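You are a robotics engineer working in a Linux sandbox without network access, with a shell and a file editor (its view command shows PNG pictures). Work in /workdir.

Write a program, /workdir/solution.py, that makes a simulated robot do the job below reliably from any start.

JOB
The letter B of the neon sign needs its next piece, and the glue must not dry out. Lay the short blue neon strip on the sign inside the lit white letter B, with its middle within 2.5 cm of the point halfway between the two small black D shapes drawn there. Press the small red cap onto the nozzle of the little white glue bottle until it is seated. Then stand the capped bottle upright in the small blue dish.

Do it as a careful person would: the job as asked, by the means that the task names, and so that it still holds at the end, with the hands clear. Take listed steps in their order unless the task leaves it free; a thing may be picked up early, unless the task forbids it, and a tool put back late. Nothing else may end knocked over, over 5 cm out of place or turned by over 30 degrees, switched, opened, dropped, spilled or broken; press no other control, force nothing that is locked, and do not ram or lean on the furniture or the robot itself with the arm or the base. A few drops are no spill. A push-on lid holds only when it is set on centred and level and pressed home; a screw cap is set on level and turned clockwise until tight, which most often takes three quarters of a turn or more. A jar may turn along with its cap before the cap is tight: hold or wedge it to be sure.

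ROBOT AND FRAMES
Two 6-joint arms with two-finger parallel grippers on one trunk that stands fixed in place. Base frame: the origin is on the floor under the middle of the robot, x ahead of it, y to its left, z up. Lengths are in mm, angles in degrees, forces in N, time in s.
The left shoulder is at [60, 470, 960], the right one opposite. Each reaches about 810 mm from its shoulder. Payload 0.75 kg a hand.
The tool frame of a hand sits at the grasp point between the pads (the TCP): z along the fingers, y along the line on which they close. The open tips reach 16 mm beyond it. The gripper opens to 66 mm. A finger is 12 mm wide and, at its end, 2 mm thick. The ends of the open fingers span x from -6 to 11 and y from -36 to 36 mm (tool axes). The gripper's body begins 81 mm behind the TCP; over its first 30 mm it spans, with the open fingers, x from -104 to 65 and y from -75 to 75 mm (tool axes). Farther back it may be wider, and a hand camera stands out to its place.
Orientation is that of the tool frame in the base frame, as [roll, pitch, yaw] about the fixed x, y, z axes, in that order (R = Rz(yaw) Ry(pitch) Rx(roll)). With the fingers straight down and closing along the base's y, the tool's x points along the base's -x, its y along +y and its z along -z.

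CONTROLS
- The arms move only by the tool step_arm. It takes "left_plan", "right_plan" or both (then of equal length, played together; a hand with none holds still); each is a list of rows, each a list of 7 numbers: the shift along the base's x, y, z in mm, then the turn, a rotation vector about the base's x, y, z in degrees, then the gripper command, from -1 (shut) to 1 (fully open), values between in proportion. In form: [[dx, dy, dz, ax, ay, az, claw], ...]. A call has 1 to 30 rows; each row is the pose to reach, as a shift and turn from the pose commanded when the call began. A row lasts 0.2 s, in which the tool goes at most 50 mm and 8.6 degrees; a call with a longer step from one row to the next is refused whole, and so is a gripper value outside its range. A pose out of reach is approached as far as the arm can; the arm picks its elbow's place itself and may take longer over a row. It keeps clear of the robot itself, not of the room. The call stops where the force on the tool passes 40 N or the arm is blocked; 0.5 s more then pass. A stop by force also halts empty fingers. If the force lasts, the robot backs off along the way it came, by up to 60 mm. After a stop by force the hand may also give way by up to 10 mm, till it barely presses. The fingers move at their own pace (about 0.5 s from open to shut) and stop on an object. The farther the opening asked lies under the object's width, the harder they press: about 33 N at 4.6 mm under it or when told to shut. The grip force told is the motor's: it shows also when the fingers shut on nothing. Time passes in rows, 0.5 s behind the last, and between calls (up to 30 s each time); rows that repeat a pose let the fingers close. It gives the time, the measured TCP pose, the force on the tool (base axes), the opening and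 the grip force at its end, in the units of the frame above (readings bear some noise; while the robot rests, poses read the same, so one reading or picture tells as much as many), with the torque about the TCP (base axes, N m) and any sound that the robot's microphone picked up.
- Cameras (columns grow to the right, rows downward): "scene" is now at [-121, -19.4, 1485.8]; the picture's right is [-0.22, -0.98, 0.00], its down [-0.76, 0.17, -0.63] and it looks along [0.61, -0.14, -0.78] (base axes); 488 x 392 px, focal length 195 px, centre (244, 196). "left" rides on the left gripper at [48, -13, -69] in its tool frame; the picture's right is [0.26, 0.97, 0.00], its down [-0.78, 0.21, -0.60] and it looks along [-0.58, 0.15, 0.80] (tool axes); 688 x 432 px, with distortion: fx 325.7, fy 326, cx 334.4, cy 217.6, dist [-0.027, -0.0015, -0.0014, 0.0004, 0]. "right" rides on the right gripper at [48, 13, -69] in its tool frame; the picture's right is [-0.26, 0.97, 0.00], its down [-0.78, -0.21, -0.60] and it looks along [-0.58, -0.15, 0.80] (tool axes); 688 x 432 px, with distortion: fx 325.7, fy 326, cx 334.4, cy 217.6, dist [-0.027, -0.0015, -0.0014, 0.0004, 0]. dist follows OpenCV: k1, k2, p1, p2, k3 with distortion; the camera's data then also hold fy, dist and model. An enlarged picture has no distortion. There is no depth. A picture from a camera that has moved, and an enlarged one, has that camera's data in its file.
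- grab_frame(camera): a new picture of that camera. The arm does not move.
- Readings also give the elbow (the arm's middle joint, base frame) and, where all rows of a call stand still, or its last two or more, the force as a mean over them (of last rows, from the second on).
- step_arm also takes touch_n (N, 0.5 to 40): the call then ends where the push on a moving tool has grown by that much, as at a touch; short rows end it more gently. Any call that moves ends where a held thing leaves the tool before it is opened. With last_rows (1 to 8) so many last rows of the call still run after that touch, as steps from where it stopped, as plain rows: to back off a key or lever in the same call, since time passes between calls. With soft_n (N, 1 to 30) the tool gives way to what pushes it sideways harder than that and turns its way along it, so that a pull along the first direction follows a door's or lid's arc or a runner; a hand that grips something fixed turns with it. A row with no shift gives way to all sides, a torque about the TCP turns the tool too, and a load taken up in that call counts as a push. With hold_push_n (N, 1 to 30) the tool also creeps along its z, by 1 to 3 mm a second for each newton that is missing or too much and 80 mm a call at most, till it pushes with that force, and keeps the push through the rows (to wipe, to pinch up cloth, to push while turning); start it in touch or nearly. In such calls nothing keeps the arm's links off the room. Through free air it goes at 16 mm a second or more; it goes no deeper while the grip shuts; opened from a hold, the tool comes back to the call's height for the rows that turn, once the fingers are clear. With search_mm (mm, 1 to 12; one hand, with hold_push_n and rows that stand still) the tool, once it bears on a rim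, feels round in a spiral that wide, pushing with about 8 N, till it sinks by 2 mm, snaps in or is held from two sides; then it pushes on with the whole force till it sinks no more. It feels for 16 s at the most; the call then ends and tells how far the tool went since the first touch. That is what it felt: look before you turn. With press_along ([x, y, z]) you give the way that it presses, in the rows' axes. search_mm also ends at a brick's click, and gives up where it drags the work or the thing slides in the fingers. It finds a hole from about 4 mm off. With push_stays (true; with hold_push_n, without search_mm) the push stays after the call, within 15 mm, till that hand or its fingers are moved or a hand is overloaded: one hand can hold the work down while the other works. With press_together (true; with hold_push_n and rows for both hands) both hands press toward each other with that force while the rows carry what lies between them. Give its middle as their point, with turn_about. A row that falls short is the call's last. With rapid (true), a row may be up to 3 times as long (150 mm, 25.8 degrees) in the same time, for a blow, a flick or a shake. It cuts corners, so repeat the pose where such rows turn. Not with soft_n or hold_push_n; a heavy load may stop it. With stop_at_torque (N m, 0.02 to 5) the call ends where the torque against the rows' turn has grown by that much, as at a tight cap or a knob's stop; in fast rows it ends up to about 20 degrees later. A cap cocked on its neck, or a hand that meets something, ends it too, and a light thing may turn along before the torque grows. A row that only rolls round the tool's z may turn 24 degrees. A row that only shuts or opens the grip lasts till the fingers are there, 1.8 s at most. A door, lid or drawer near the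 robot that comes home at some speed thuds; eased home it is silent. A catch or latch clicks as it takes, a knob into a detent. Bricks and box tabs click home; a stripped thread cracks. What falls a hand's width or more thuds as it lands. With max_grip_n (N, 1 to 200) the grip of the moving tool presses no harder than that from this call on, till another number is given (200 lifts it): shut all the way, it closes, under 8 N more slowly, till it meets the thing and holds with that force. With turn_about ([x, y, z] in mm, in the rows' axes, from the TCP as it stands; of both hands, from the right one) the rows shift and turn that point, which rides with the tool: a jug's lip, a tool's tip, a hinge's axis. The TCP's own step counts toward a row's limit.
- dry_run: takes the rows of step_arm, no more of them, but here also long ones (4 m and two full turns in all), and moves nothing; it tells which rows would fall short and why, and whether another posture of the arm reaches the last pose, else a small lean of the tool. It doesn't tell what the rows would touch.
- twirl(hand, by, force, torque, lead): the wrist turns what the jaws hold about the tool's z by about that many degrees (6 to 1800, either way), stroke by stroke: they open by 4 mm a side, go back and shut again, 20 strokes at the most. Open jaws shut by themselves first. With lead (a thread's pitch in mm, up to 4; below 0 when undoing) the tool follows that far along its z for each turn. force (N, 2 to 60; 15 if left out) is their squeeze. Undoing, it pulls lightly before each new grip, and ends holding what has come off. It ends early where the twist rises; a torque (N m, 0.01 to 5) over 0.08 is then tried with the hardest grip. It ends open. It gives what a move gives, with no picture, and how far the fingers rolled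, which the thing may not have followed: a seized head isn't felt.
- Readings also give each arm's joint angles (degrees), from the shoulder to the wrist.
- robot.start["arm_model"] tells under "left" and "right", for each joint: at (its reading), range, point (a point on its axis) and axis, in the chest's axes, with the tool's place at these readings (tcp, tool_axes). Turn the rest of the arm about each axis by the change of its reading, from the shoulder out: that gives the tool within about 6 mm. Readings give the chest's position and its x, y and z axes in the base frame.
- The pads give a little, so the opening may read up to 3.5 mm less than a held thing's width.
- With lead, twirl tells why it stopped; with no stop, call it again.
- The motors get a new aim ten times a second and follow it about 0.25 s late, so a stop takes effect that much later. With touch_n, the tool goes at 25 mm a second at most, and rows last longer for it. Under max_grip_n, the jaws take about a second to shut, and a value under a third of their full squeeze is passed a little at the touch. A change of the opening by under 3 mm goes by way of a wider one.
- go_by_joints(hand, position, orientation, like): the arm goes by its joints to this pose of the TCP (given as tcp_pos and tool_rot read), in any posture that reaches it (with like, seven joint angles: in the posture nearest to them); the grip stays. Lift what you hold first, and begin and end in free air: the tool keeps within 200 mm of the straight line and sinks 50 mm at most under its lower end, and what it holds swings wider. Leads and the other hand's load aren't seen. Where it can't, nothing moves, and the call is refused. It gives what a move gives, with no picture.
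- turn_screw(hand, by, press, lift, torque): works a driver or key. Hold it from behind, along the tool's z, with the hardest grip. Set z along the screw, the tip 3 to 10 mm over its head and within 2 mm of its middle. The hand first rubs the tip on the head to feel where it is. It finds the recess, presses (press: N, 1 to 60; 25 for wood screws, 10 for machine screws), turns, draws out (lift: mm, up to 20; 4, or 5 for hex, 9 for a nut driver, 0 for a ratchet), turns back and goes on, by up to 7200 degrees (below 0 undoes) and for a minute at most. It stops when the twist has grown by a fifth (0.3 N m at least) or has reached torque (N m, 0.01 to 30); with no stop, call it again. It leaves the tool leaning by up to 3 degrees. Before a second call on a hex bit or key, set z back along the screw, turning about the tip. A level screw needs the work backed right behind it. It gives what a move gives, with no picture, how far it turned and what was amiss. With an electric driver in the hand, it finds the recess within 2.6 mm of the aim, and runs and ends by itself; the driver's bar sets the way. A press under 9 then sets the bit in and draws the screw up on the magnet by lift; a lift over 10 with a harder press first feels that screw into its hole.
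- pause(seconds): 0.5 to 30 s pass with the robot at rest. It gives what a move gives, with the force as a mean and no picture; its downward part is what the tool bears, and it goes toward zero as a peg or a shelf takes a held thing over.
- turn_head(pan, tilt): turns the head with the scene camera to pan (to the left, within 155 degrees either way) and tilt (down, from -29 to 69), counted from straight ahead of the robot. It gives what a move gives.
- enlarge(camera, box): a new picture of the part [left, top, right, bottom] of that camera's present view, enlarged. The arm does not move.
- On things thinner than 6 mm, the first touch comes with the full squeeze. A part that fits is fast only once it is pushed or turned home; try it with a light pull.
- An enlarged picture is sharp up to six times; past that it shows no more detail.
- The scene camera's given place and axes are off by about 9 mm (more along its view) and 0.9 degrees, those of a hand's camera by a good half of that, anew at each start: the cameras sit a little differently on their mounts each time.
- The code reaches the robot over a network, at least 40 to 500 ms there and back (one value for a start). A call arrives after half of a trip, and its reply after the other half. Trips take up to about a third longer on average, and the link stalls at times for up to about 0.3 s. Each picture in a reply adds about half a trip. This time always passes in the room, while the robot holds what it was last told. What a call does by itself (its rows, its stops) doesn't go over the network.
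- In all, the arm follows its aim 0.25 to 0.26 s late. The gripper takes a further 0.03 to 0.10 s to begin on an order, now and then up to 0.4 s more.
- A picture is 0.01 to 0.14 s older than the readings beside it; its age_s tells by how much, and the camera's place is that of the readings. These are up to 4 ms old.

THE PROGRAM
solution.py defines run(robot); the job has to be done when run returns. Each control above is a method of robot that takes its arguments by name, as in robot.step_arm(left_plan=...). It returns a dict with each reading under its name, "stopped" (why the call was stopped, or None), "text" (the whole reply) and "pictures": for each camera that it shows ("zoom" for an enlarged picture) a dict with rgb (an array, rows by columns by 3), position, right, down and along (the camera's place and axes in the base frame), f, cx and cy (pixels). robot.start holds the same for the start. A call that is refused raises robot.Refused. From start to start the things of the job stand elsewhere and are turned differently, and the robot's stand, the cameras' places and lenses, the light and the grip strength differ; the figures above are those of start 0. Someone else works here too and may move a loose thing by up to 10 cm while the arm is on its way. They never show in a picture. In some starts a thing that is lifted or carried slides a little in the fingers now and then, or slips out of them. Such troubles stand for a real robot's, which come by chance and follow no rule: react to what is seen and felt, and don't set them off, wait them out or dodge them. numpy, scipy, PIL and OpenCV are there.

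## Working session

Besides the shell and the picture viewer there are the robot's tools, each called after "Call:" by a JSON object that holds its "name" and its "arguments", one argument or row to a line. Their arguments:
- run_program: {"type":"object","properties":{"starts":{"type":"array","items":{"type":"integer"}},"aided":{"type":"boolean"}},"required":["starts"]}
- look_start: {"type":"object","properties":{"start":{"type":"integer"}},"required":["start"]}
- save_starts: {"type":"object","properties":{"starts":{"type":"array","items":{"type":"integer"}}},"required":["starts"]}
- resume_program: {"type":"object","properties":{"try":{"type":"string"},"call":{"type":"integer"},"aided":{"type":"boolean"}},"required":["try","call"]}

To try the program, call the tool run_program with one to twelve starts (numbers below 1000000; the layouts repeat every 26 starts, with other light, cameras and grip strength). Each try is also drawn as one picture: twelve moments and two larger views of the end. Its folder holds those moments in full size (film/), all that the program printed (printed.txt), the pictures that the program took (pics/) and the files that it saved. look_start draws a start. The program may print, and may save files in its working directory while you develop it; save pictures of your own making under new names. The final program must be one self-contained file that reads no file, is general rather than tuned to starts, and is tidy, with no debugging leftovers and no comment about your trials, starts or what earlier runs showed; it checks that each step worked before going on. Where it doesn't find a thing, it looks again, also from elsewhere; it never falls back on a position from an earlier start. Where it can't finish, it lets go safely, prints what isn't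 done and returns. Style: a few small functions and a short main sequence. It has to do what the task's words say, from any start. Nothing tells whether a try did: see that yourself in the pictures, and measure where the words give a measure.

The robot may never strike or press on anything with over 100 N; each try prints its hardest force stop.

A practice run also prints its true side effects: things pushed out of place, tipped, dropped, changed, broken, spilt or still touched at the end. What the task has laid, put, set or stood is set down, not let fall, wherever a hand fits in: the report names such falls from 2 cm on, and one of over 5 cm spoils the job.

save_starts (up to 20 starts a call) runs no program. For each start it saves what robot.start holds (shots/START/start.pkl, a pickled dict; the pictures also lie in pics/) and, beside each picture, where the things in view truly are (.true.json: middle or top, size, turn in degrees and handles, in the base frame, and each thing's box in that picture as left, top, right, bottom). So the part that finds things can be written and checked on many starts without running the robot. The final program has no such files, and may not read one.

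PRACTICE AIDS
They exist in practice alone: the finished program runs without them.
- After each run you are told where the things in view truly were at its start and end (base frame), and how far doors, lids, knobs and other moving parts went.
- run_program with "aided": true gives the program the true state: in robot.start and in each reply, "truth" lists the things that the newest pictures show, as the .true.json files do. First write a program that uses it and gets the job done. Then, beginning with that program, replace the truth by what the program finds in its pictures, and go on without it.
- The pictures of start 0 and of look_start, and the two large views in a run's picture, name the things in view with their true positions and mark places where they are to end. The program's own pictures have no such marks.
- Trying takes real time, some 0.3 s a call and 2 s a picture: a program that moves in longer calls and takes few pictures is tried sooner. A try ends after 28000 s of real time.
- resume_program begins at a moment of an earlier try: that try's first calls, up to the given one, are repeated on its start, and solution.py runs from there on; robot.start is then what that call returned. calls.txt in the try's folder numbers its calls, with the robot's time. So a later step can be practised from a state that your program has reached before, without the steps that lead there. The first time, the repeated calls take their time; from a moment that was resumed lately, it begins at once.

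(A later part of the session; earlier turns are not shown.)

View /workdir/v/a.png

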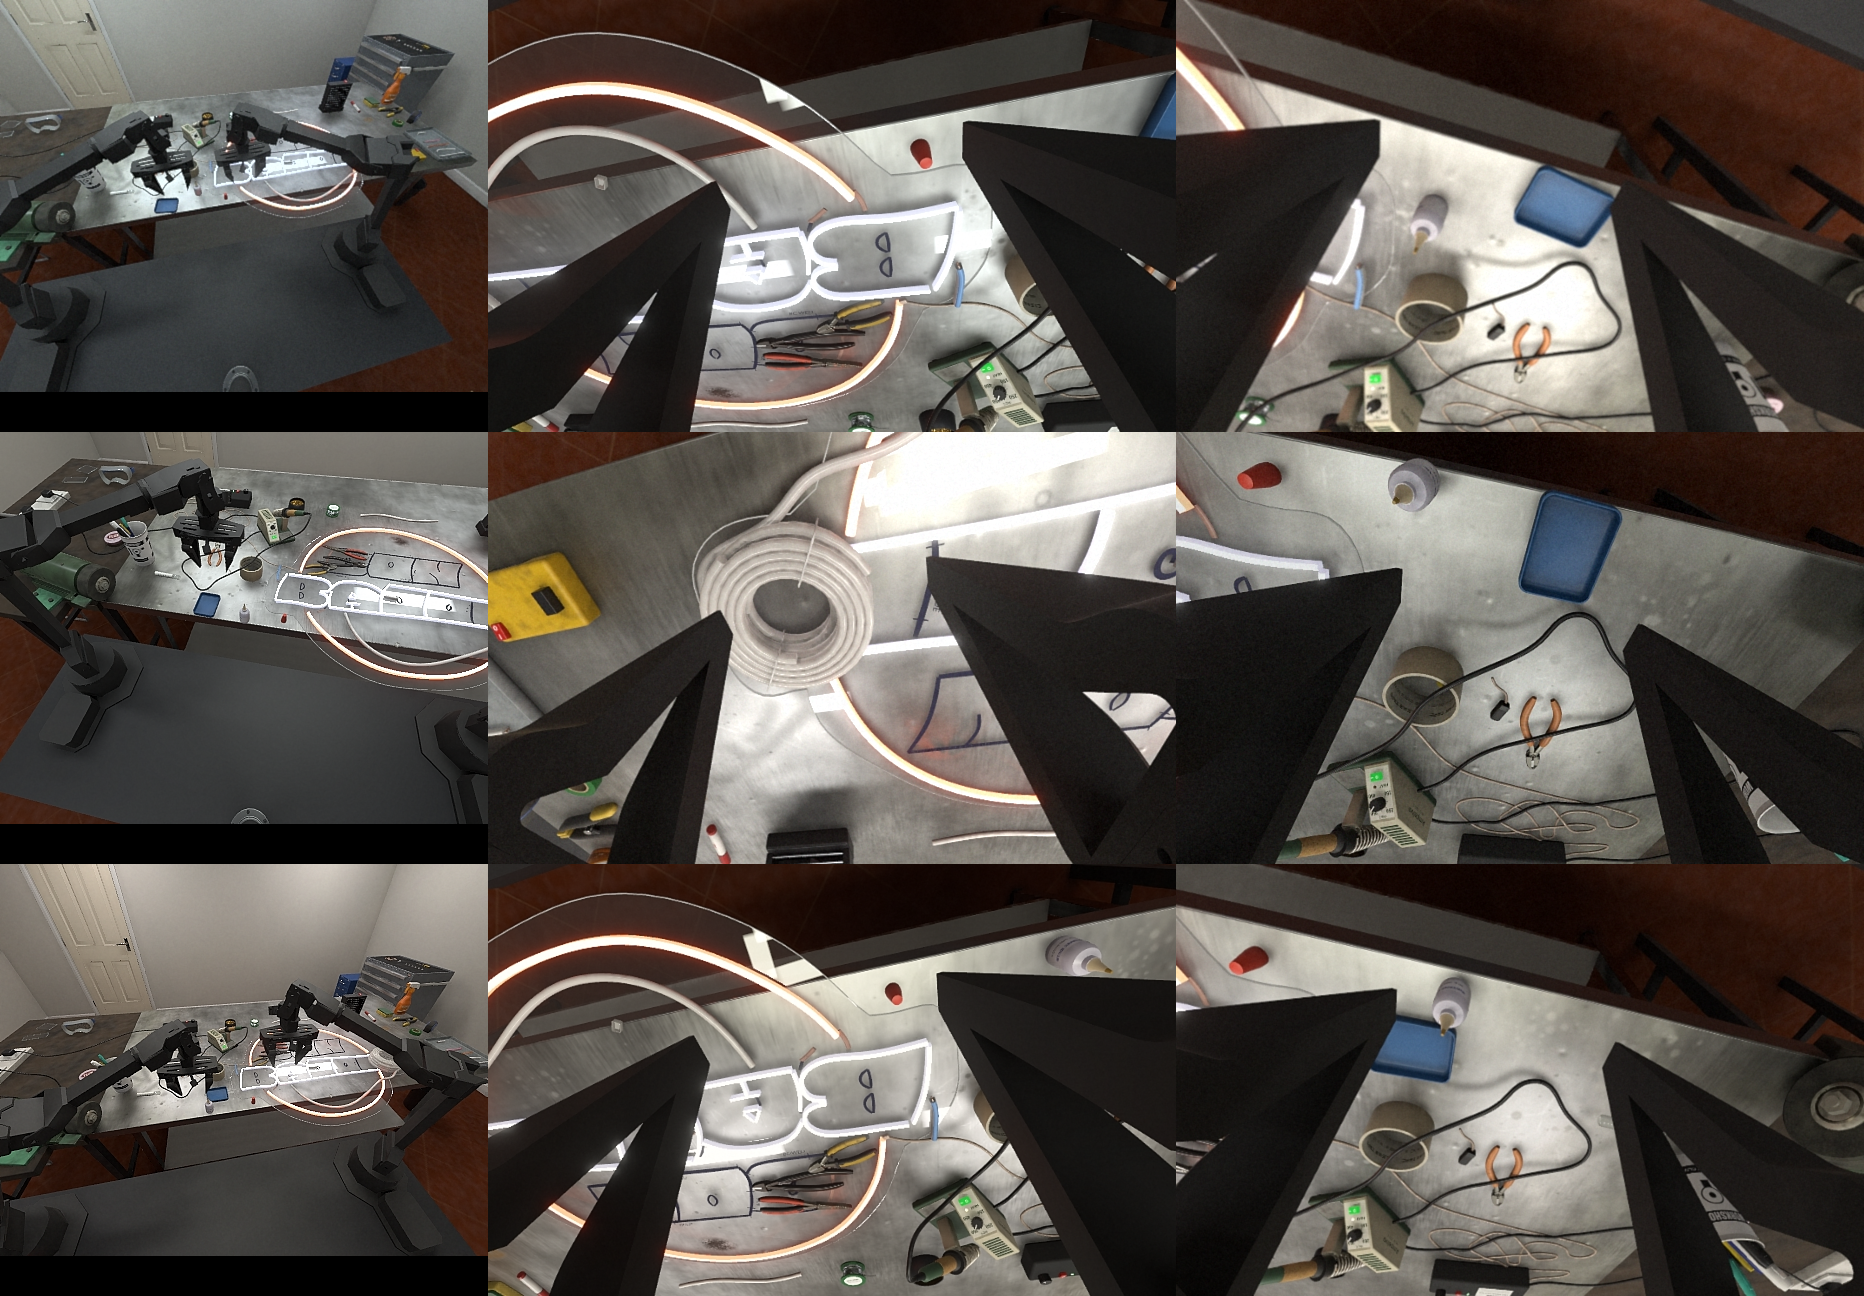

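View /workdir/v/b.png

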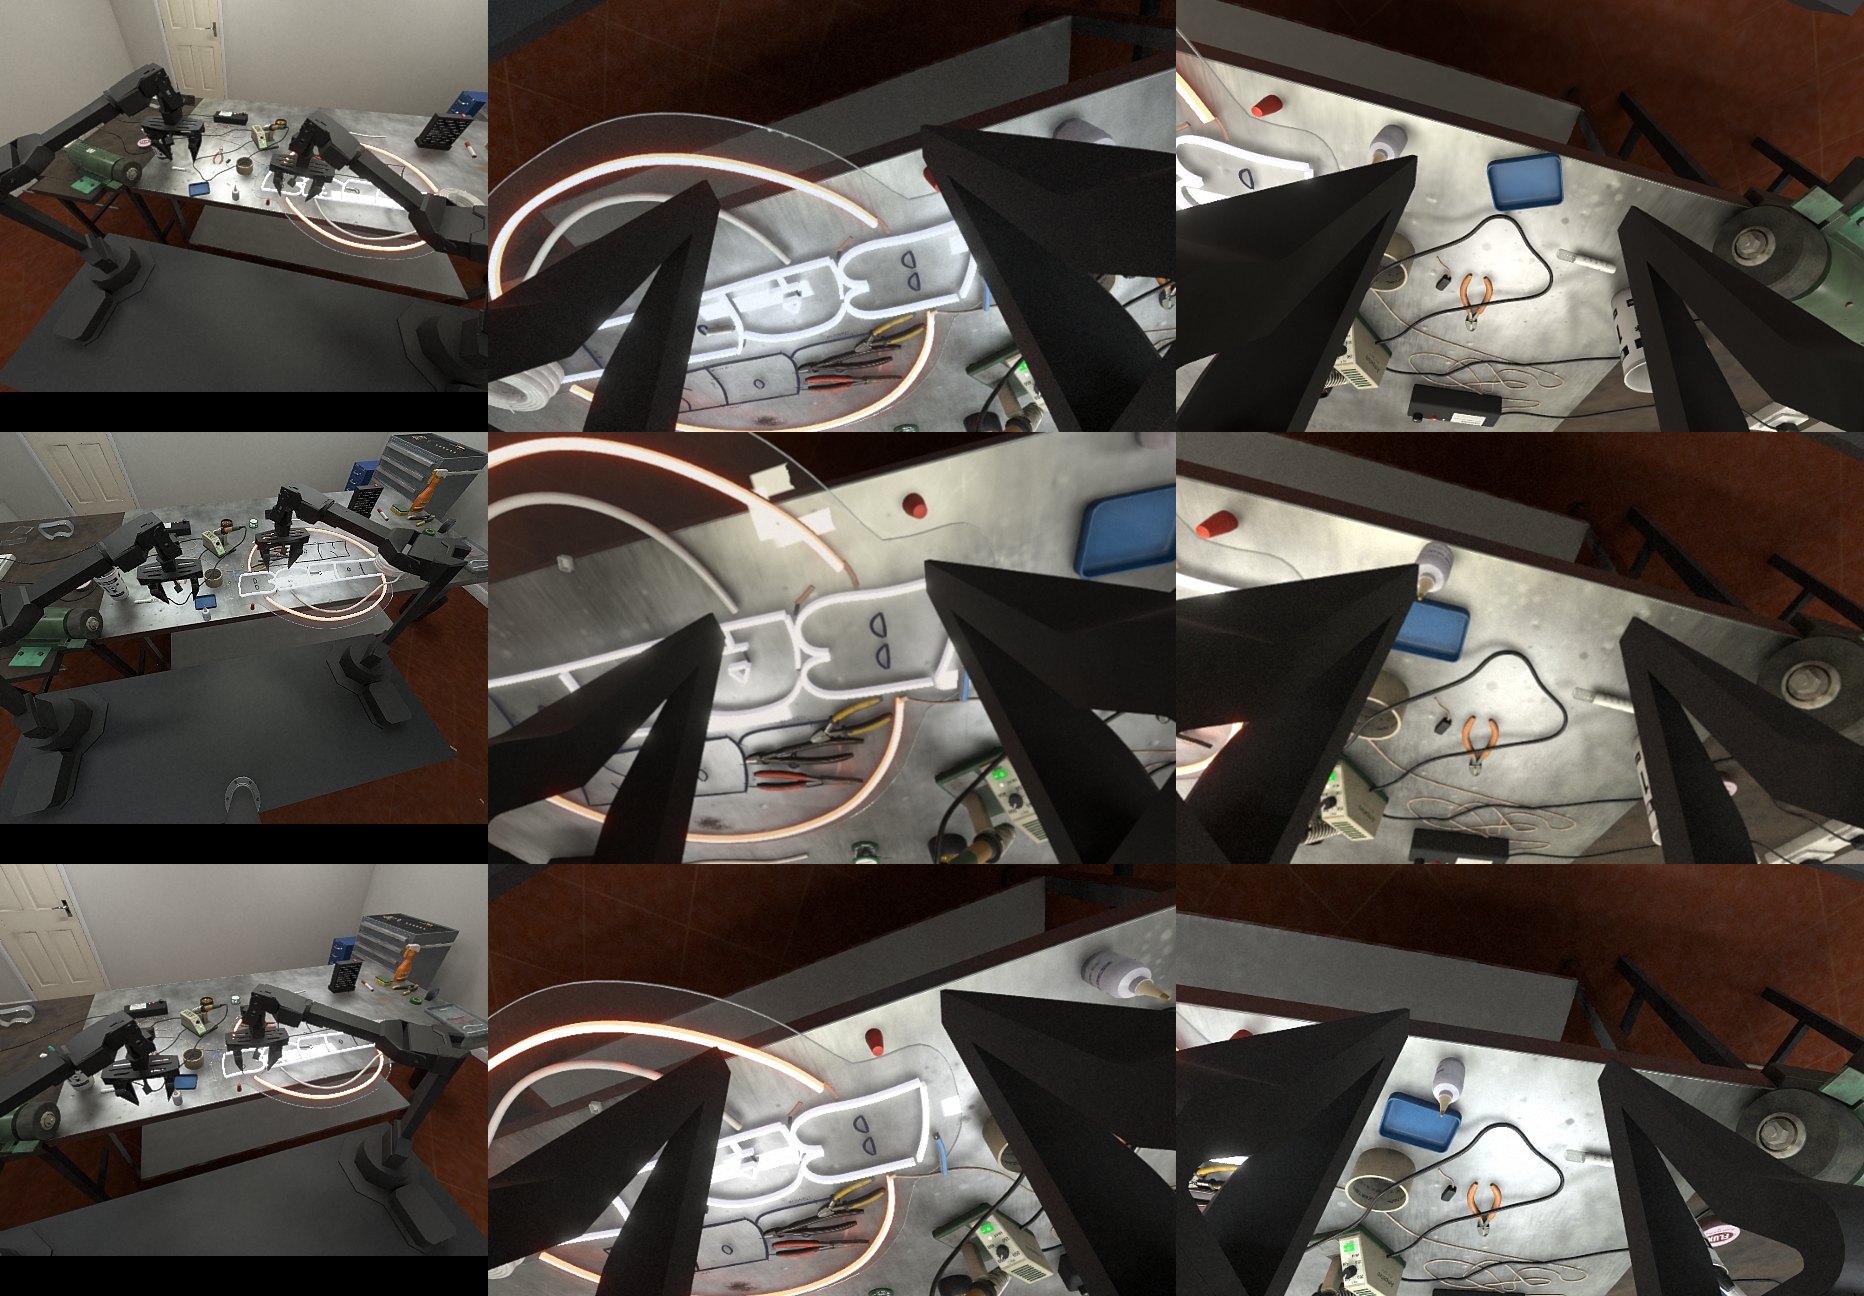

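```bash
cd /workdir; cat > lib0.py <<'E'
import numpy as np, pickle, time
from scipy.spatial.transform import Rotation as Rot
LOG=[]
def rec(tag,r):
    LOG.append((tag,r)); return r
def dump(name='log.pkl'):
    pickle.dump(LOG,open(name,'wb'))
def RPY(a): return Rot.from_euler('xyz',a,degrees=True)
def down(yaw=0,pitch=0):
    return Rot.from_euler('z',yaw,degrees=True)*Rot.from_euler('y',pitch,degrees=True)*RPY([180,0,180])
class Rb:
    def __init__(s,robot):
        s.r=robot; s.last=robot.start; s.grip={'left':1,'right':1}; rec('start',robot.start)
    def pose(s,h): return np.array(s.last[h+'_tcp_pos']),RPY(s.last[h+'_tool_rot'])
    def move(s,h,p=None,R=None,grip=None,step=35,hold=0,tag='',**kw):
        p0,R0=s.pose(h)
        d=np.zeros(3) if p is None else np.array(p)-p0
        w=np.zeros(3) if R is None else (R*R0.inv()).as_rotvec(degrees=True)
        return s.rel(h,d,w,grip,step,hold,tag,**kw)
    def rel(s,h,d,w=(0,0,0),grip=None,step=35,hold=0,tag='',**kw):
        d=np.array(d,float);w=np.array(w,float)
        if grip is not None: s.grip[h]=grip
        n=int(max(1,np.ceil(np.linalg.norm(d)/step),np.ceil(np.linalg.norm(w)/7)))
        rows=[[*map(float,d*min(1,k/n)),*map(float,w*min(1,k/n)),float(s.grip[h])] for k in range(1,n+1+hold)]
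        t=time.time()
        s.last=rec(tag or 'move',s.r.step_arm(**{h+'_plan':rows},**kw))
        L=s.last
        print(tag,h,'d',d.round(1),'w',w.round(1),'->',L[h+'_tcp_pos'],L[h+'_tool_rot'],'F',L[h+'_ft_force'],'w',L[h+'_width'],L[h+'_grip_force'],L['stopped'],list(L.get('pictures',{})),'t',L['time'],round(time.time()-t,1))
        return L
E
cat lib0.py > solution.py; cat >> solution.py <<'E'
def run(robot):
    b=Rb(robot)
    print([m for m in dir(robot) if not m.startswith('_')])
    T={t['name']:t for t in robot.start['truth']} if isinstance(robot.start['truth'],list) else None
    print(type(robot.start['truth']))
    r=rec('zoomL',robot.enlarge(camera='scene',box=[110,110,220,200]))
    print(r['text'], r.keys(), {k:v for k,v in r['pictures']['zoom'].items() if k!='rgb'}, r['pictures']['zoom']['rgb'].shape)
    r=b.move('left',[300,300,1100],down(),tag='Laway'); print(r['text'])
    for p in ([330,-60,1000],[330,-60,1000],[330,-60,1000],[380,-60,1000],[380,-10,1000],[380,-60,960],[480,-60,1000],[540,-60,960],[578,-20,940],[430,50,1000],[432,52,965]):
        b.move('right',p,down(),tag='R')
    r=rec('zoomR',robot.enlarge(camera='right',box=[230,60,460,290]))
    print({k:v for k,v in r['pictures']['zoom'].items() if k!='rgb'}, r['pictures']['zoom']['rgb'].shape)
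    r=rec('zoomS',robot.enlarge(camera='scene',box=[150,110,260,220]))
    b.move('right',[380,-60,1000],down(),tag='R')
    for g in (0.5,0,-0.5,-1):
        b.rel('right',[0,0,0],grip=g,hold=2,tag='grip')
    b.rel('right',[0,0,0],grip=1,hold=2,tag='grip')
    dump()
E
```

```text
(no output)
```

Call:
{"name": "run_program", "arguments": {
  "starts": [0],
  "aided": true
}}

```text
start 0: the program ran to its end; ended at 27 s after 21 calls; force stops 0; side effects: none; picture: runs/003_start0/film.png
truly, at the start (base frame, mm): blue neon piece middle [578.0, -20.0, 860.0], turned 0.0 degrees; neon sign middle [578.0, -426.0, 857.0], turned -90.0 degrees; glue bottle middle [432.0, 52.0, 890.0], turned 13.0 degrees; dish for end caps top [388.0, 183.0, 854.0], turned 82.0 degrees; glue cap middle [380.0, -60.0, 866.0], turned -90.0 degrees; silicone end cap middle [350.0, -393.0, 857.0], turned -120.0 degrees; nearly used up roll of clear tape middle [572.0, 78.0, 873.0], turned -90.0 degrees; short jack lead middle [579.0, 166.0, 852.0]; iron cord middle [617.0, 140.0, 888.0]; yellow and black pliers middle [622.0, -171.0, 859.0], turned -67.0 degrees; power jack with screw terminals middle [612.0, 171.0, 856.0], turned 160.0 degrees; tube of solder wire middle [500.0, 370.0, 857.0], turned -4.0 degrees; moving handle of the yellow and black pliers middle [637.0, -158.0, 859.0], turned to -0.0 degrees (shut 0.0, open 32.0)
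truly, at the end (base frame, mm): blue neon piece middle [578.0, -20.0, 860.0], turned 0.0 degrees; neon sign middle [578.0, -426.0, 857.0], turned -90.0 degrees; glue bottle middle [432.0, 52.0, 890.0], turned 13.0 degrees; dish for end caps top [388.0, 183.0, 854.0], turned 82.0 degrees; glue cap middle [380.0, -60.0, 866.0], turned -90.0 degrees; nearly used up roll of clear tape middle [572.0, 78.0, 873.0], turned -90.0 degrees; yellow and black pliers middle [622.0, -171.0, 859.0], turned -67.0 degrees; yellow bottle top middle [576.0, 98.0, 855.0], turned -90.0 degrees; moving handle of the yellow and black pliers middle [637.0, -158.0, 859.0], turned to -0.0 degrees (shut 0.0, open 32.0); grinding wheel middle [373.0, 545.0, 915.0], turned to 0.0 degrees (shut 0.0, open 360.0); tube of solder wire middle [500.0, 370.0, 857.0], turned -4.0 degrees; iron cord middle [617.0, 140.0, 888.0]; short jack lead middle [579.0, 166.0, 852.0]; cap of the black marker middle [538.0, 507.0, 986.0], turned -152.0 degrees; black side pliers middle [672.0, -243.0, 859.0], turned -93.0 degrees; power jack with screw terminals middle [612.0, 171.0, 856.0], turned 160.0 degrees
truly, parts that move: moving handle of the yellow and black pliers turns from 0 (shut) to 32 (open) degrees: -0 at the start, -0 to -0 on the way, -0 at the end; grinding wheel turns from 0 (shut) to 360 (open) degrees: 0 at the start, 0 to 0 on the way, 0 at the end; moving handle of the black side pliers turns from 0 (shut) to 32 (open) degrees: 0 at the start, 0 to 0 on the way, 0 at the end; soldering station switch turns from -12 (shut) to 12 (open) degrees: 12 at the start, 12 to 12 on the way, 12 at the end
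[ 4.   2.9 -1.4] w [ 0.3  0.  -0.1] -> [331.2, -59.7, 1000.0] [179.7, -0.1, -180.0] F [-12.0, -16.6, -7.8] w 66.0 0.2 None [] t 5.2 0.6
R right d [-1.2 -0.3  0. ] w [-0.3 -0.1  0. ] -> [331.6, -59.4, 999.3] [179.7, -0.2, -180.0] F [-6.6, -10.2, -2.8] w 66.0 0.0 None [] t 6.3 0.8
R right d [48.4 -0.6  0.7] w [-0.3 -0.2  0. ] -> [378.0, -59.1, 1000.5] [179.7, 0.1, 179.7] F [-15.2, -19.8, -8.1] w 66.0 0.1 None [] t 7.5 0.7
R right d [ 2.  49.1 -0.5] w [-0.3  0.1  0.3] -> [383.3, -16.9, 1001.2] [179.6, 0.4, -179.7] F [-10.0, -13.6, -4.4] w 66.0 0.1 None [] t 8.8 0.7
R right d [ -3.3 -43.1 -41.2] w [-0.4  0.4 -0.3] -> [378.1, -57.7, 943.7] [-178.2, -1.1, 179.6] F [16.3, 20.5, 2.3] w 66.0 0.1 None [] t 10.2 0.7
R right d [101.9  -2.3  56.3] w [ 1.8 -1.1  0.4] -> [443.9, -61.1, 993.5] [179.5, 0.4, 179.9] F [-7.6, -8.9, -1.7] w 66.0 0.1 None [] t 11.8 1.2
R right d [ 96.1   1.1 -33.5] w [-0.5  0.4  0.1] -> [445.7, -61.8, 993.6] [179.4, 0.5, 179.9] F [-4.9, -5.1, 0.1] w 66.0 0.2 None [] t 12.9 0.6
R right d [132.3  41.8 -53.6] w [-0.6  0.5  0.1] -> [447.3, -62.0, 990.6] [179.5, 0.4, 179.9] F [-0.4, 1.7, 3.1] w 66.0 0.0 None [] t 13.9 0.7
R right d [-17.3 112.    9.4] w [-0.5  0.4  0.1] -> [447.8, -61.8, 985.8] [179.8, 0.1, 179.9] F [0.9, 1.2, 0.5] w 66.0 0.2 None [] t 15.0 0.8
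R right d [-15.8 113.8 -20.8] w [-0.2  0.1  0.1] -> [447.4, -59.7, 977.4] [-179.8, -0.3, 180.0] F [2.9, 1.0, -3.0] w 66.0 0.1 None [] t 16.1 0.6
{'position': array([ 400.8,  -46.3, 1044.8]), 'right': array([ 0.2564,  0.9666, -0.0093]), 'down': array([ 0.7805, -0.2014,  0.5918]), 'along': array([ 0.5702, -0.159 , -0.806 ]), 'f': 609.2, 'cx': 323.8, 'cy': 296.8, 'age_s': 0.13} (433, 688, 3)
R right d [-67.4  -0.3  22.6] w [ 0.2 -0.3 -0. ] -> [381.0, -59.7, 997.0] [-179.6, -0.3, -179.7] F [17.9, 21.7, 6.9] w 66.0 0.1 None [] t 18.7 1.0
grip right d [0. 0. 0.] w [0. 0. 0.] -> [380.7, -60.1, 996.8] [-179.4, -0.1, -179.6] F [9.4, 11.4, -0.1] w 50.0 0.1 None [] t 20.3 1.2
grip right d [0. 0. 0.] w [0. 0. 0.] -> [380.5, -59.9, 997.3] [-179.5, -0.1, -179.9] F [3.9, 3.9, -3.3] w 33.0 0.1 None [] t 22.0 0.9
grip right d [0. 0. 0.] w [0. 0. 0.] -> [380.0, -59.9, 997.5] [-179.6, -0.2, -179.9] F [15.5, 19.4, 4.4] w 17.0 0.1 None [] t 23.6 1.4
grip right d [0. 0. 0.] w [0. 0. 0.] -> [379.6, -60.1, 997.2] [-179.6, -0.3, -179.9] F [1.4, 0.5, -5.5] w 0.0 26.0 None [] t 25.3 0.8
grip right d [0. 0. 0.] w [0. 0. 0.] -> [379.7, -60.1, 997.9] [-179.6, -0.2, -179.9] F [2.9, 3.7, -4.0] w 66.0 0.0 None [] t 27.2 1.1
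```

```bash
cd /workdir; ls runs/003_start0 runs/003_start0/*/; head -c 3500 runs/003_start0/printed.txt; cat runs/003_start0/calls.txt | head -30
```

```text
runs/003_start0:
calls.txt
film
film.png
log.pkl
pics
printed.txt
solution.py

runs/003_start0/film/:
00_0s.png
01_5s.png
02_5s.png
03_10s.png
04_10s.png
05_16s.png
06_16s.png
07_22s.png
08_22s.png
09_27s.png
10_27s.png
11_27s.png

runs/003_start0/pics/:
000_left.json
000_left.png
000_right.json
000_right.png
000_scene.json
000_scene.png
001_zoom.json
001_zoom.png
017_zoom.json
017_zoom.png
018_zoom.json
018_zoom.png
['Refused', 'start']
<class 'list'>
4.35 times; it has an f, cx and cy of its own dict_keys(['stopped', 'text', '4.35 times; it has an f, cx and cy of its own', 'truth', 'pictures']) {'position': array([-121. ,  -19.4, 1485.8]), 'right': array([-0.219 , -0.9757,  0.    ]), 'down': array([-0.7584,  0.1702, -0.6292]), 'along': array([ 0.6139, -0.1378, -0.7773]), 'f': 847.9, 'cx': 588.1, 'cy': 374.6, 'age_s': 0.107} (392, 488, 3)
Laway left d [ 26.9 201.6  19. ] w [-0.6 -0.3  0. ] -> [302.9, 296.7, 1099.4] [-179.8, -0.5, -180.0] F [10.4, -6.9, 6.1] w 66.0 0.0 None [] t 2.5 1.6
time: 2.5
left_tcp_pos: [302.9, 296.7, 1099.4]
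left_tool_rot: [-179.8, -0.5, -180.0]
left_ft_force: [10.4, -6.9, 6.1]
left_ft_torque: [-0.04, -0.2, 0.03]
left_width: 66.0
left_grip_force: 0.0
left_joint angles: [35.2, -11.0, 0.0, 94.6, 0.4, 96.7, 35.2]
left_elbow: [60.9, 469.1, 1266.1]
right_tcp_pos: [268.7, -109.5, 1081.4]
right_tool_rot: [-179.4, -0.2, -179.9]
right_ft_force: [-0.6, -0.5, -1.4]
right_ft_torque: [0.11, 0.04, 0.01]
right_width: 66.0
right_grip_force: 0.1
right_joint angles: [60.0, 12.2, 0.0, 70.1, -0.1, 98.4, 59.9]
right_elbow: [121.0, -365.0, 1241.0]
left joints allow a turn about the tool's z of: [210.0, -140.0]
chest position: [0.0, -0.0, 960.0]
chest axes: [[1.0, 0.0, 0.0], [0.0, 1.0, 0.0], [0.0, 0.0, 1.0]]
head pan, tilt: [-12.7, 51.0]
R right d [ 61.3  49.5 -81.4] w [ 0.6 -0.2 -0.1] -> [326.0, -62.9, 1001.4] [-179.7, 0.0, -179.9] F [-10.6, -15.1, -4.5] w 66.0 0.1 None [] t 4.2 1.0
R right d [ 4.   2.9 -1.4] w [ 0.3  0.  -0.1] -> [331.2, -59.7, 1000.0] [179.7, -0.1, -180.0] F [-12.0, -16.6, -7.8] w 66.0 0.2 None [] t 5.2 0.6
R right d [-1.2 -0.3  0. ] w [-0.3 -0.1  0. ] -> [331.6, -59.4, 999.3] [179.7, -0.2, -180.0] F [-6.6, -10.2, -2.8] w 66.0 0.0 None [] t 6.3 0.8
R right d [48.4 -0.6  0.7] w [-0.3 -0.2  0. ] -> [378.0, -59.1, 1000.5] [179.7, 0.1, 179.7] F [-15.2, -19.8, -8.1] w 66.0 0.1 None [] t 7.5 0.7
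R right d [ 2.  49.1 -0.5] w [-0.3  0.1  0.3] -> [383.3, -16.9, 1001.2] [179.6, 0.4, -179.7] F [-10.0, -13.6, -4.4] w 66.0 0.1 None [] t 8.8 0.7
R right d [ -3.3 -43.1 -41.2] w [-0.4  0.4 -0.3] -> [378.1, -57.7, 943.7] [-178.2, -1.1, 179.6] F [16.3, 20.5, 2.3] w 66.0 0.1 None [] t 10.2 0.7
R right d [101.9  -2.3  56.3] w [ 1.8 -1.1  0.4] -> [443.9, -61.1, 993.5] [179.5, 0.4, 179.9] F [-7.6, -8.9, -1.7] w 66.0 0.1 None [] t 11.8 1.2
R right d [ 96.1   1.1 -33.5] w [-0.5  0.4  0.1] -> [445.7, -61.8, 993.6] [179.4, 0.5, 179.9] F [-4.9, -5.1, 0.1] w 66.0 0.2 None [] t 12.9 0.6
R right d [132.3  41.8 -53.6] w [-0.6  0.5  0.1] -> [447.3, -62.0, 990.6] [179.5, 0.4, 179.9] F [-0.4, 1.7, 3.1] w 66.0 0.0 None [] t 13.9 0.7
R right d [-17.3 112.    9.4] w [-0.5  0.4  0.1] -> [447.8, -61.8, 985.8] [179.8, 0.1, 179.9] F [0.9, 1.2, 0.5] w 66.0 0.2 None [] t 15.0 0.8
R right d [-15.8 113.8 -20.8] w [-0.2  0.1  0.1] -> [447.4, -59.7, 977.4] [-179.8, -0.3, 180.0] F [2.9, 1.0, -3.0] w 66.0 0.1 None [] t 16.1 0.6
{'position': array([ 400.8,  -46.3, 1044.8]), 'right': array([ 0.2564,  0.9666, -0.0093]), 'down': array([ 0.7805, -0.2014,  0.5918]), 'along': array([ 0.5702, -0.159 , -0.806 ]), 'f': 609.2, 'cx': 323.8, 'cy': 296.8, 'age_s': 0.13} (433, 688, 3)
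R right d [-67.4  -0.3  22.6] w [ 0.2 -0.3 -0. ] -> [381.0, -59.7, 997.0] [-179.6, -0.3, -179.7] F [17.9, 21.7, 6.9] w 66.0 0.1 None [] t 18.7 1.0
grip right d [0. 0. 0.] w [0. 0. 0.] -> [380.7, -60.1, 996.8] [-179.4, -0.1, -179.6] F [9.4, 11.4, -0.1] w 50.0 0.1 None [] t 20.3 1.2
grip right d [0. 0. 0.] w [0.1 0.2 s enlarge
2 2.5 s step_arm
3 4.2 s step_arm
4 5.2 s step_arm
5 6.3 s step_arm
6 7.5 s step_arm
7 8.8 s step_arm
8 10.2 s step_arm
9 11.8 s step_arm
10 12.9 s step_arm
11 13.9 s step_arm
12 15.0 s step_arm
13 16.1 s step_arm
14 16.4 s enlarge
15 17.0 s enlarge
16 18.7 s step_arm
17 20.3 s step_arm
18 22.0 s step_arm
19 23.6 s step_arm
20 25.3 s step_arm
21 27.2 s step_arm
```

View /workdir/runs/003_start0/film.png

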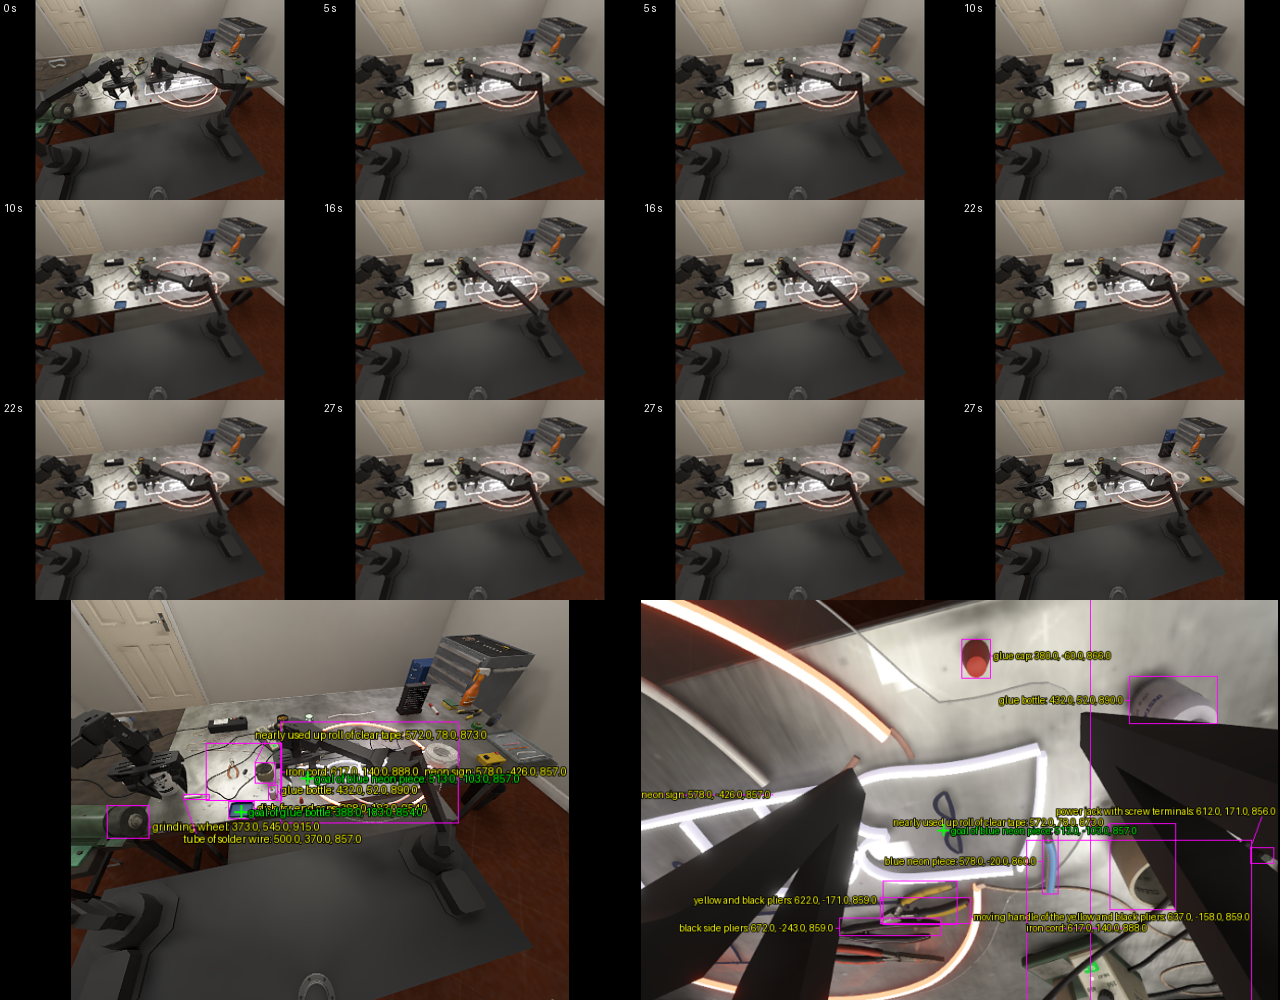

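```bash
cd /workdir; python3 - <<'E'
import cv2,numpy as np
a=[cv2.imread(f'runs/003_start0/pics/{n}_zoom.png') for n in ('001','017','018')]
a=[cv2.resize(x,None,fx=560/x.shape[0],fy=560/x.shape[0],interpolation=cv2.INTER_CUBIC) for x in a]
a=[(255*(x/255)**0.6).astype(np.uint8) for x in a]
cv2.imwrite('v/a.png',np.hstack(a))
E
```

```text
(no output)
```

View /workdir/v/a.png

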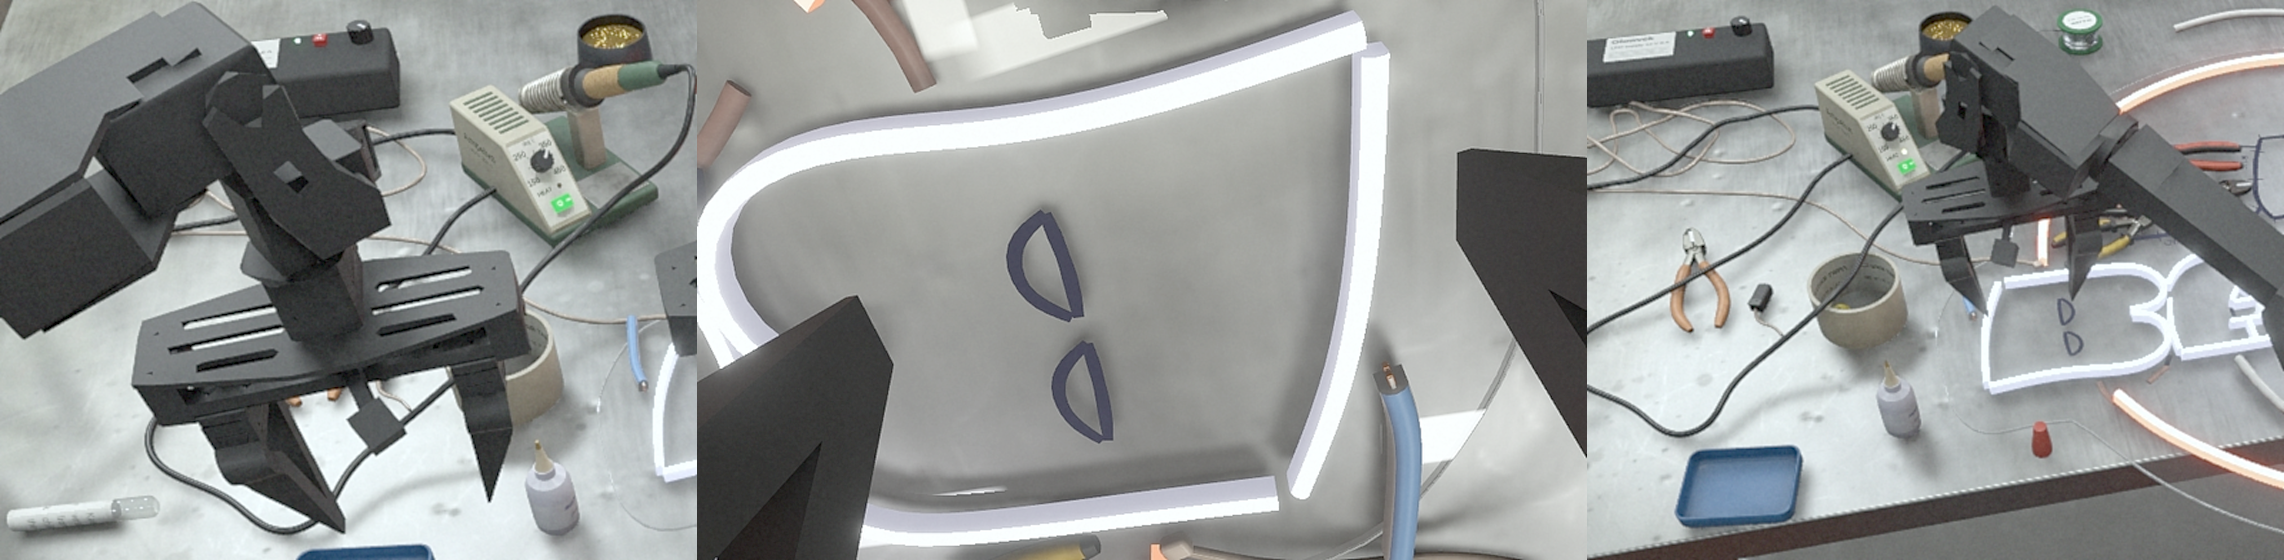

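```bash
cd /workdir; cat > lib0.py <<'E'
import numpy as np, pickle, time, cv2
from scipy.spatial.transform import Rotation as Rot
LOG=[]
def rec(tag,r):
    r2=dict(r); r2.pop('text',None)
    if r.get('pictures'):
        r2['pictures']={c:{**{k:v for k,v in p.items() if k!='rgb'}} for c,p in r['pictures'].items()}
        for c,p in r['pictures'].items(): r2['pictures'][c]['png']=cv2.imencode('.png',p['rgb'][...,::-1])[1]
    LOG.append((tag,r2)); return r
def dump(name='log.pkl'):
    pickle.dump(LOG,open(name,'wb'))
def RPY(a): return Rot.from_euler('xyz',a,degrees=True)
def down(yaw=0,pitch=0,roll=0):
    return Rot.from_euler('z',yaw,degrees=True)*Rot.from_euler('y',-pitch,degrees=True)*Rot.from_euler('x',roll,degrees=True)*RPY([180,0,180])
SH={'left':np.array([60,470,960.]),'right':np.array([60,-470,960.])}
def stretch(h,p,R): return np.linalg.norm(np.array(p)-200*R.as_matrix()[:,2]-SH[h])
def azim(h,p): return np.degrees(np.arctan2(p[1]-SH[h][1],p[0]-SH[h][0]))
class Rb:
    def __init__(s,robot):
        s.r=robot; s.last=robot.start; s.grip={'left':1,'right':1}; rec('start',robot.start)
        s.cmd={h:s.pose(h) for h in SH}; s.quiet=False
        s.T={}
        s.note(robot.start)
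    def note(s,r):
        for t in r.get('truth',[]): s.T[t['name']]=t
    def pose(s,h): return np.array(s.last[h+'_tcp_pos']),RPY(s.last[h+'_tool_rot'])
    def to(s,h,p,R,grip=None,step=35,hold=0,tag='',**kw):
        p0,R0=s.cmd[h]
        if stretch(h,p,R)>600: print('FAR',h,p,stretch(h,p,R)); return None
        return s.rel(h,np.array(p)-p0,(R*R0.inv()).as_rotvec(degrees=True),grip,step,hold,tag,**kw)
    def fix(s,h,p,R,**kw):
        p0,R0=s.pose(h)
        return s.rel(h,np.array(p)-p0,(R*R0.inv()).as_rotvec(degrees=True),**kw)
    def rel(s,h,d,w=(0,0,0),grip=None,step=35,hold=0,tag='',**kw):
        d=np.array(d,float);w=np.array(w,float)
        if grip is not None: s.grip[h]=grip
        n=int(max(1,np.ceil(np.linalg.norm(d)/step),np.ceil(np.linalg.norm(w)/7)))
        rows=[[*map(float,d*min(1,k/n)),*map(float,w*min(1,k/n)),float(s.grip[h])] for k in range(1,n+1+hold)]
        s.last=rec(tag or 'move',s.r.step_arm(**{h+'_plan':rows},**kw))
        L=s.last
        s.cmd[h]=(s.cmd[h][0]+d,Rot.from_rotvec(w,degrees=True)*s.cmd[h][1])
        p,R=s.pose(h)
        LOG[-1][1]['cmd']=(h,s.cmd[h][0],s.cmd[h][1].as_matrix())
        if not s.quiet: print(tag,h[0],'d',d.round(1),'at',p,'lag',(p-s.cmd[h][0]).round(1),(R*s.cmd[h][1].inv()).as_rotvec(degrees=True).round(1),'F',L[h+'_ft_force'],'w',L[h+'_width'],L[h+'_grip_force'],L['stopped'] or '','t',L['time'],'str %d'%stretch(h,p,R))
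        return L
    def pic(s,c,tag='pic',box=None):
        r=s.r.grab_frame(camera=c) if box is None else s.r.enlarge(camera=c,box=[int(v) for v in box])
        s.note(r)
        r=dict(r); r['state']={k:v for k,v in s.last.items() if k.startswith(('left_','right_'))}; r['cam']=c
        rec(tag,r)
        return list(r['pictures'].values())[0]
E
cat lib0.py > solution.py; cat >> solution.py <<'E'
def run(robot):
    b=Rb(robot)
    rng=np.random.default_rng(1)
    sign=np.array(b.T['neon sign']['centre'])-[578,-426,857]
    b.to('left',[260,300,1080],down(),tag='Laway')
    for h,sg in (('right',1),('left',-1)):
        n=0
        while n<22:
            p=np.array([rng.uniform(300,560),rng.uniform(-160,60) if h=='right' else rng.uniform(-40,200),rng.uniform(975,1040)])+sign
            R=down(sg*rng.uniform(-5,60),rng.uniform(-10,35),sg*rng.uniform(-5,15))
            if stretch(h,p,R)>590: continue
            n+=1
            b.to(h,p,R,tag='go',hold=1)
            r=b.pic(h)
        if h=='right':
            for g in (0.6,0.2,-0.2,-0.6,-1):
                b.rel(h,[0,0,0],grip=g,hold=2); b.pic(h,'finger')
            b.rel(h,[0,0,0],grip=1,hold=2)
        b.to(h,[260,-300*sg,1080],down(),tag='away')
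    dump()
E
```

```text
(no output)
```

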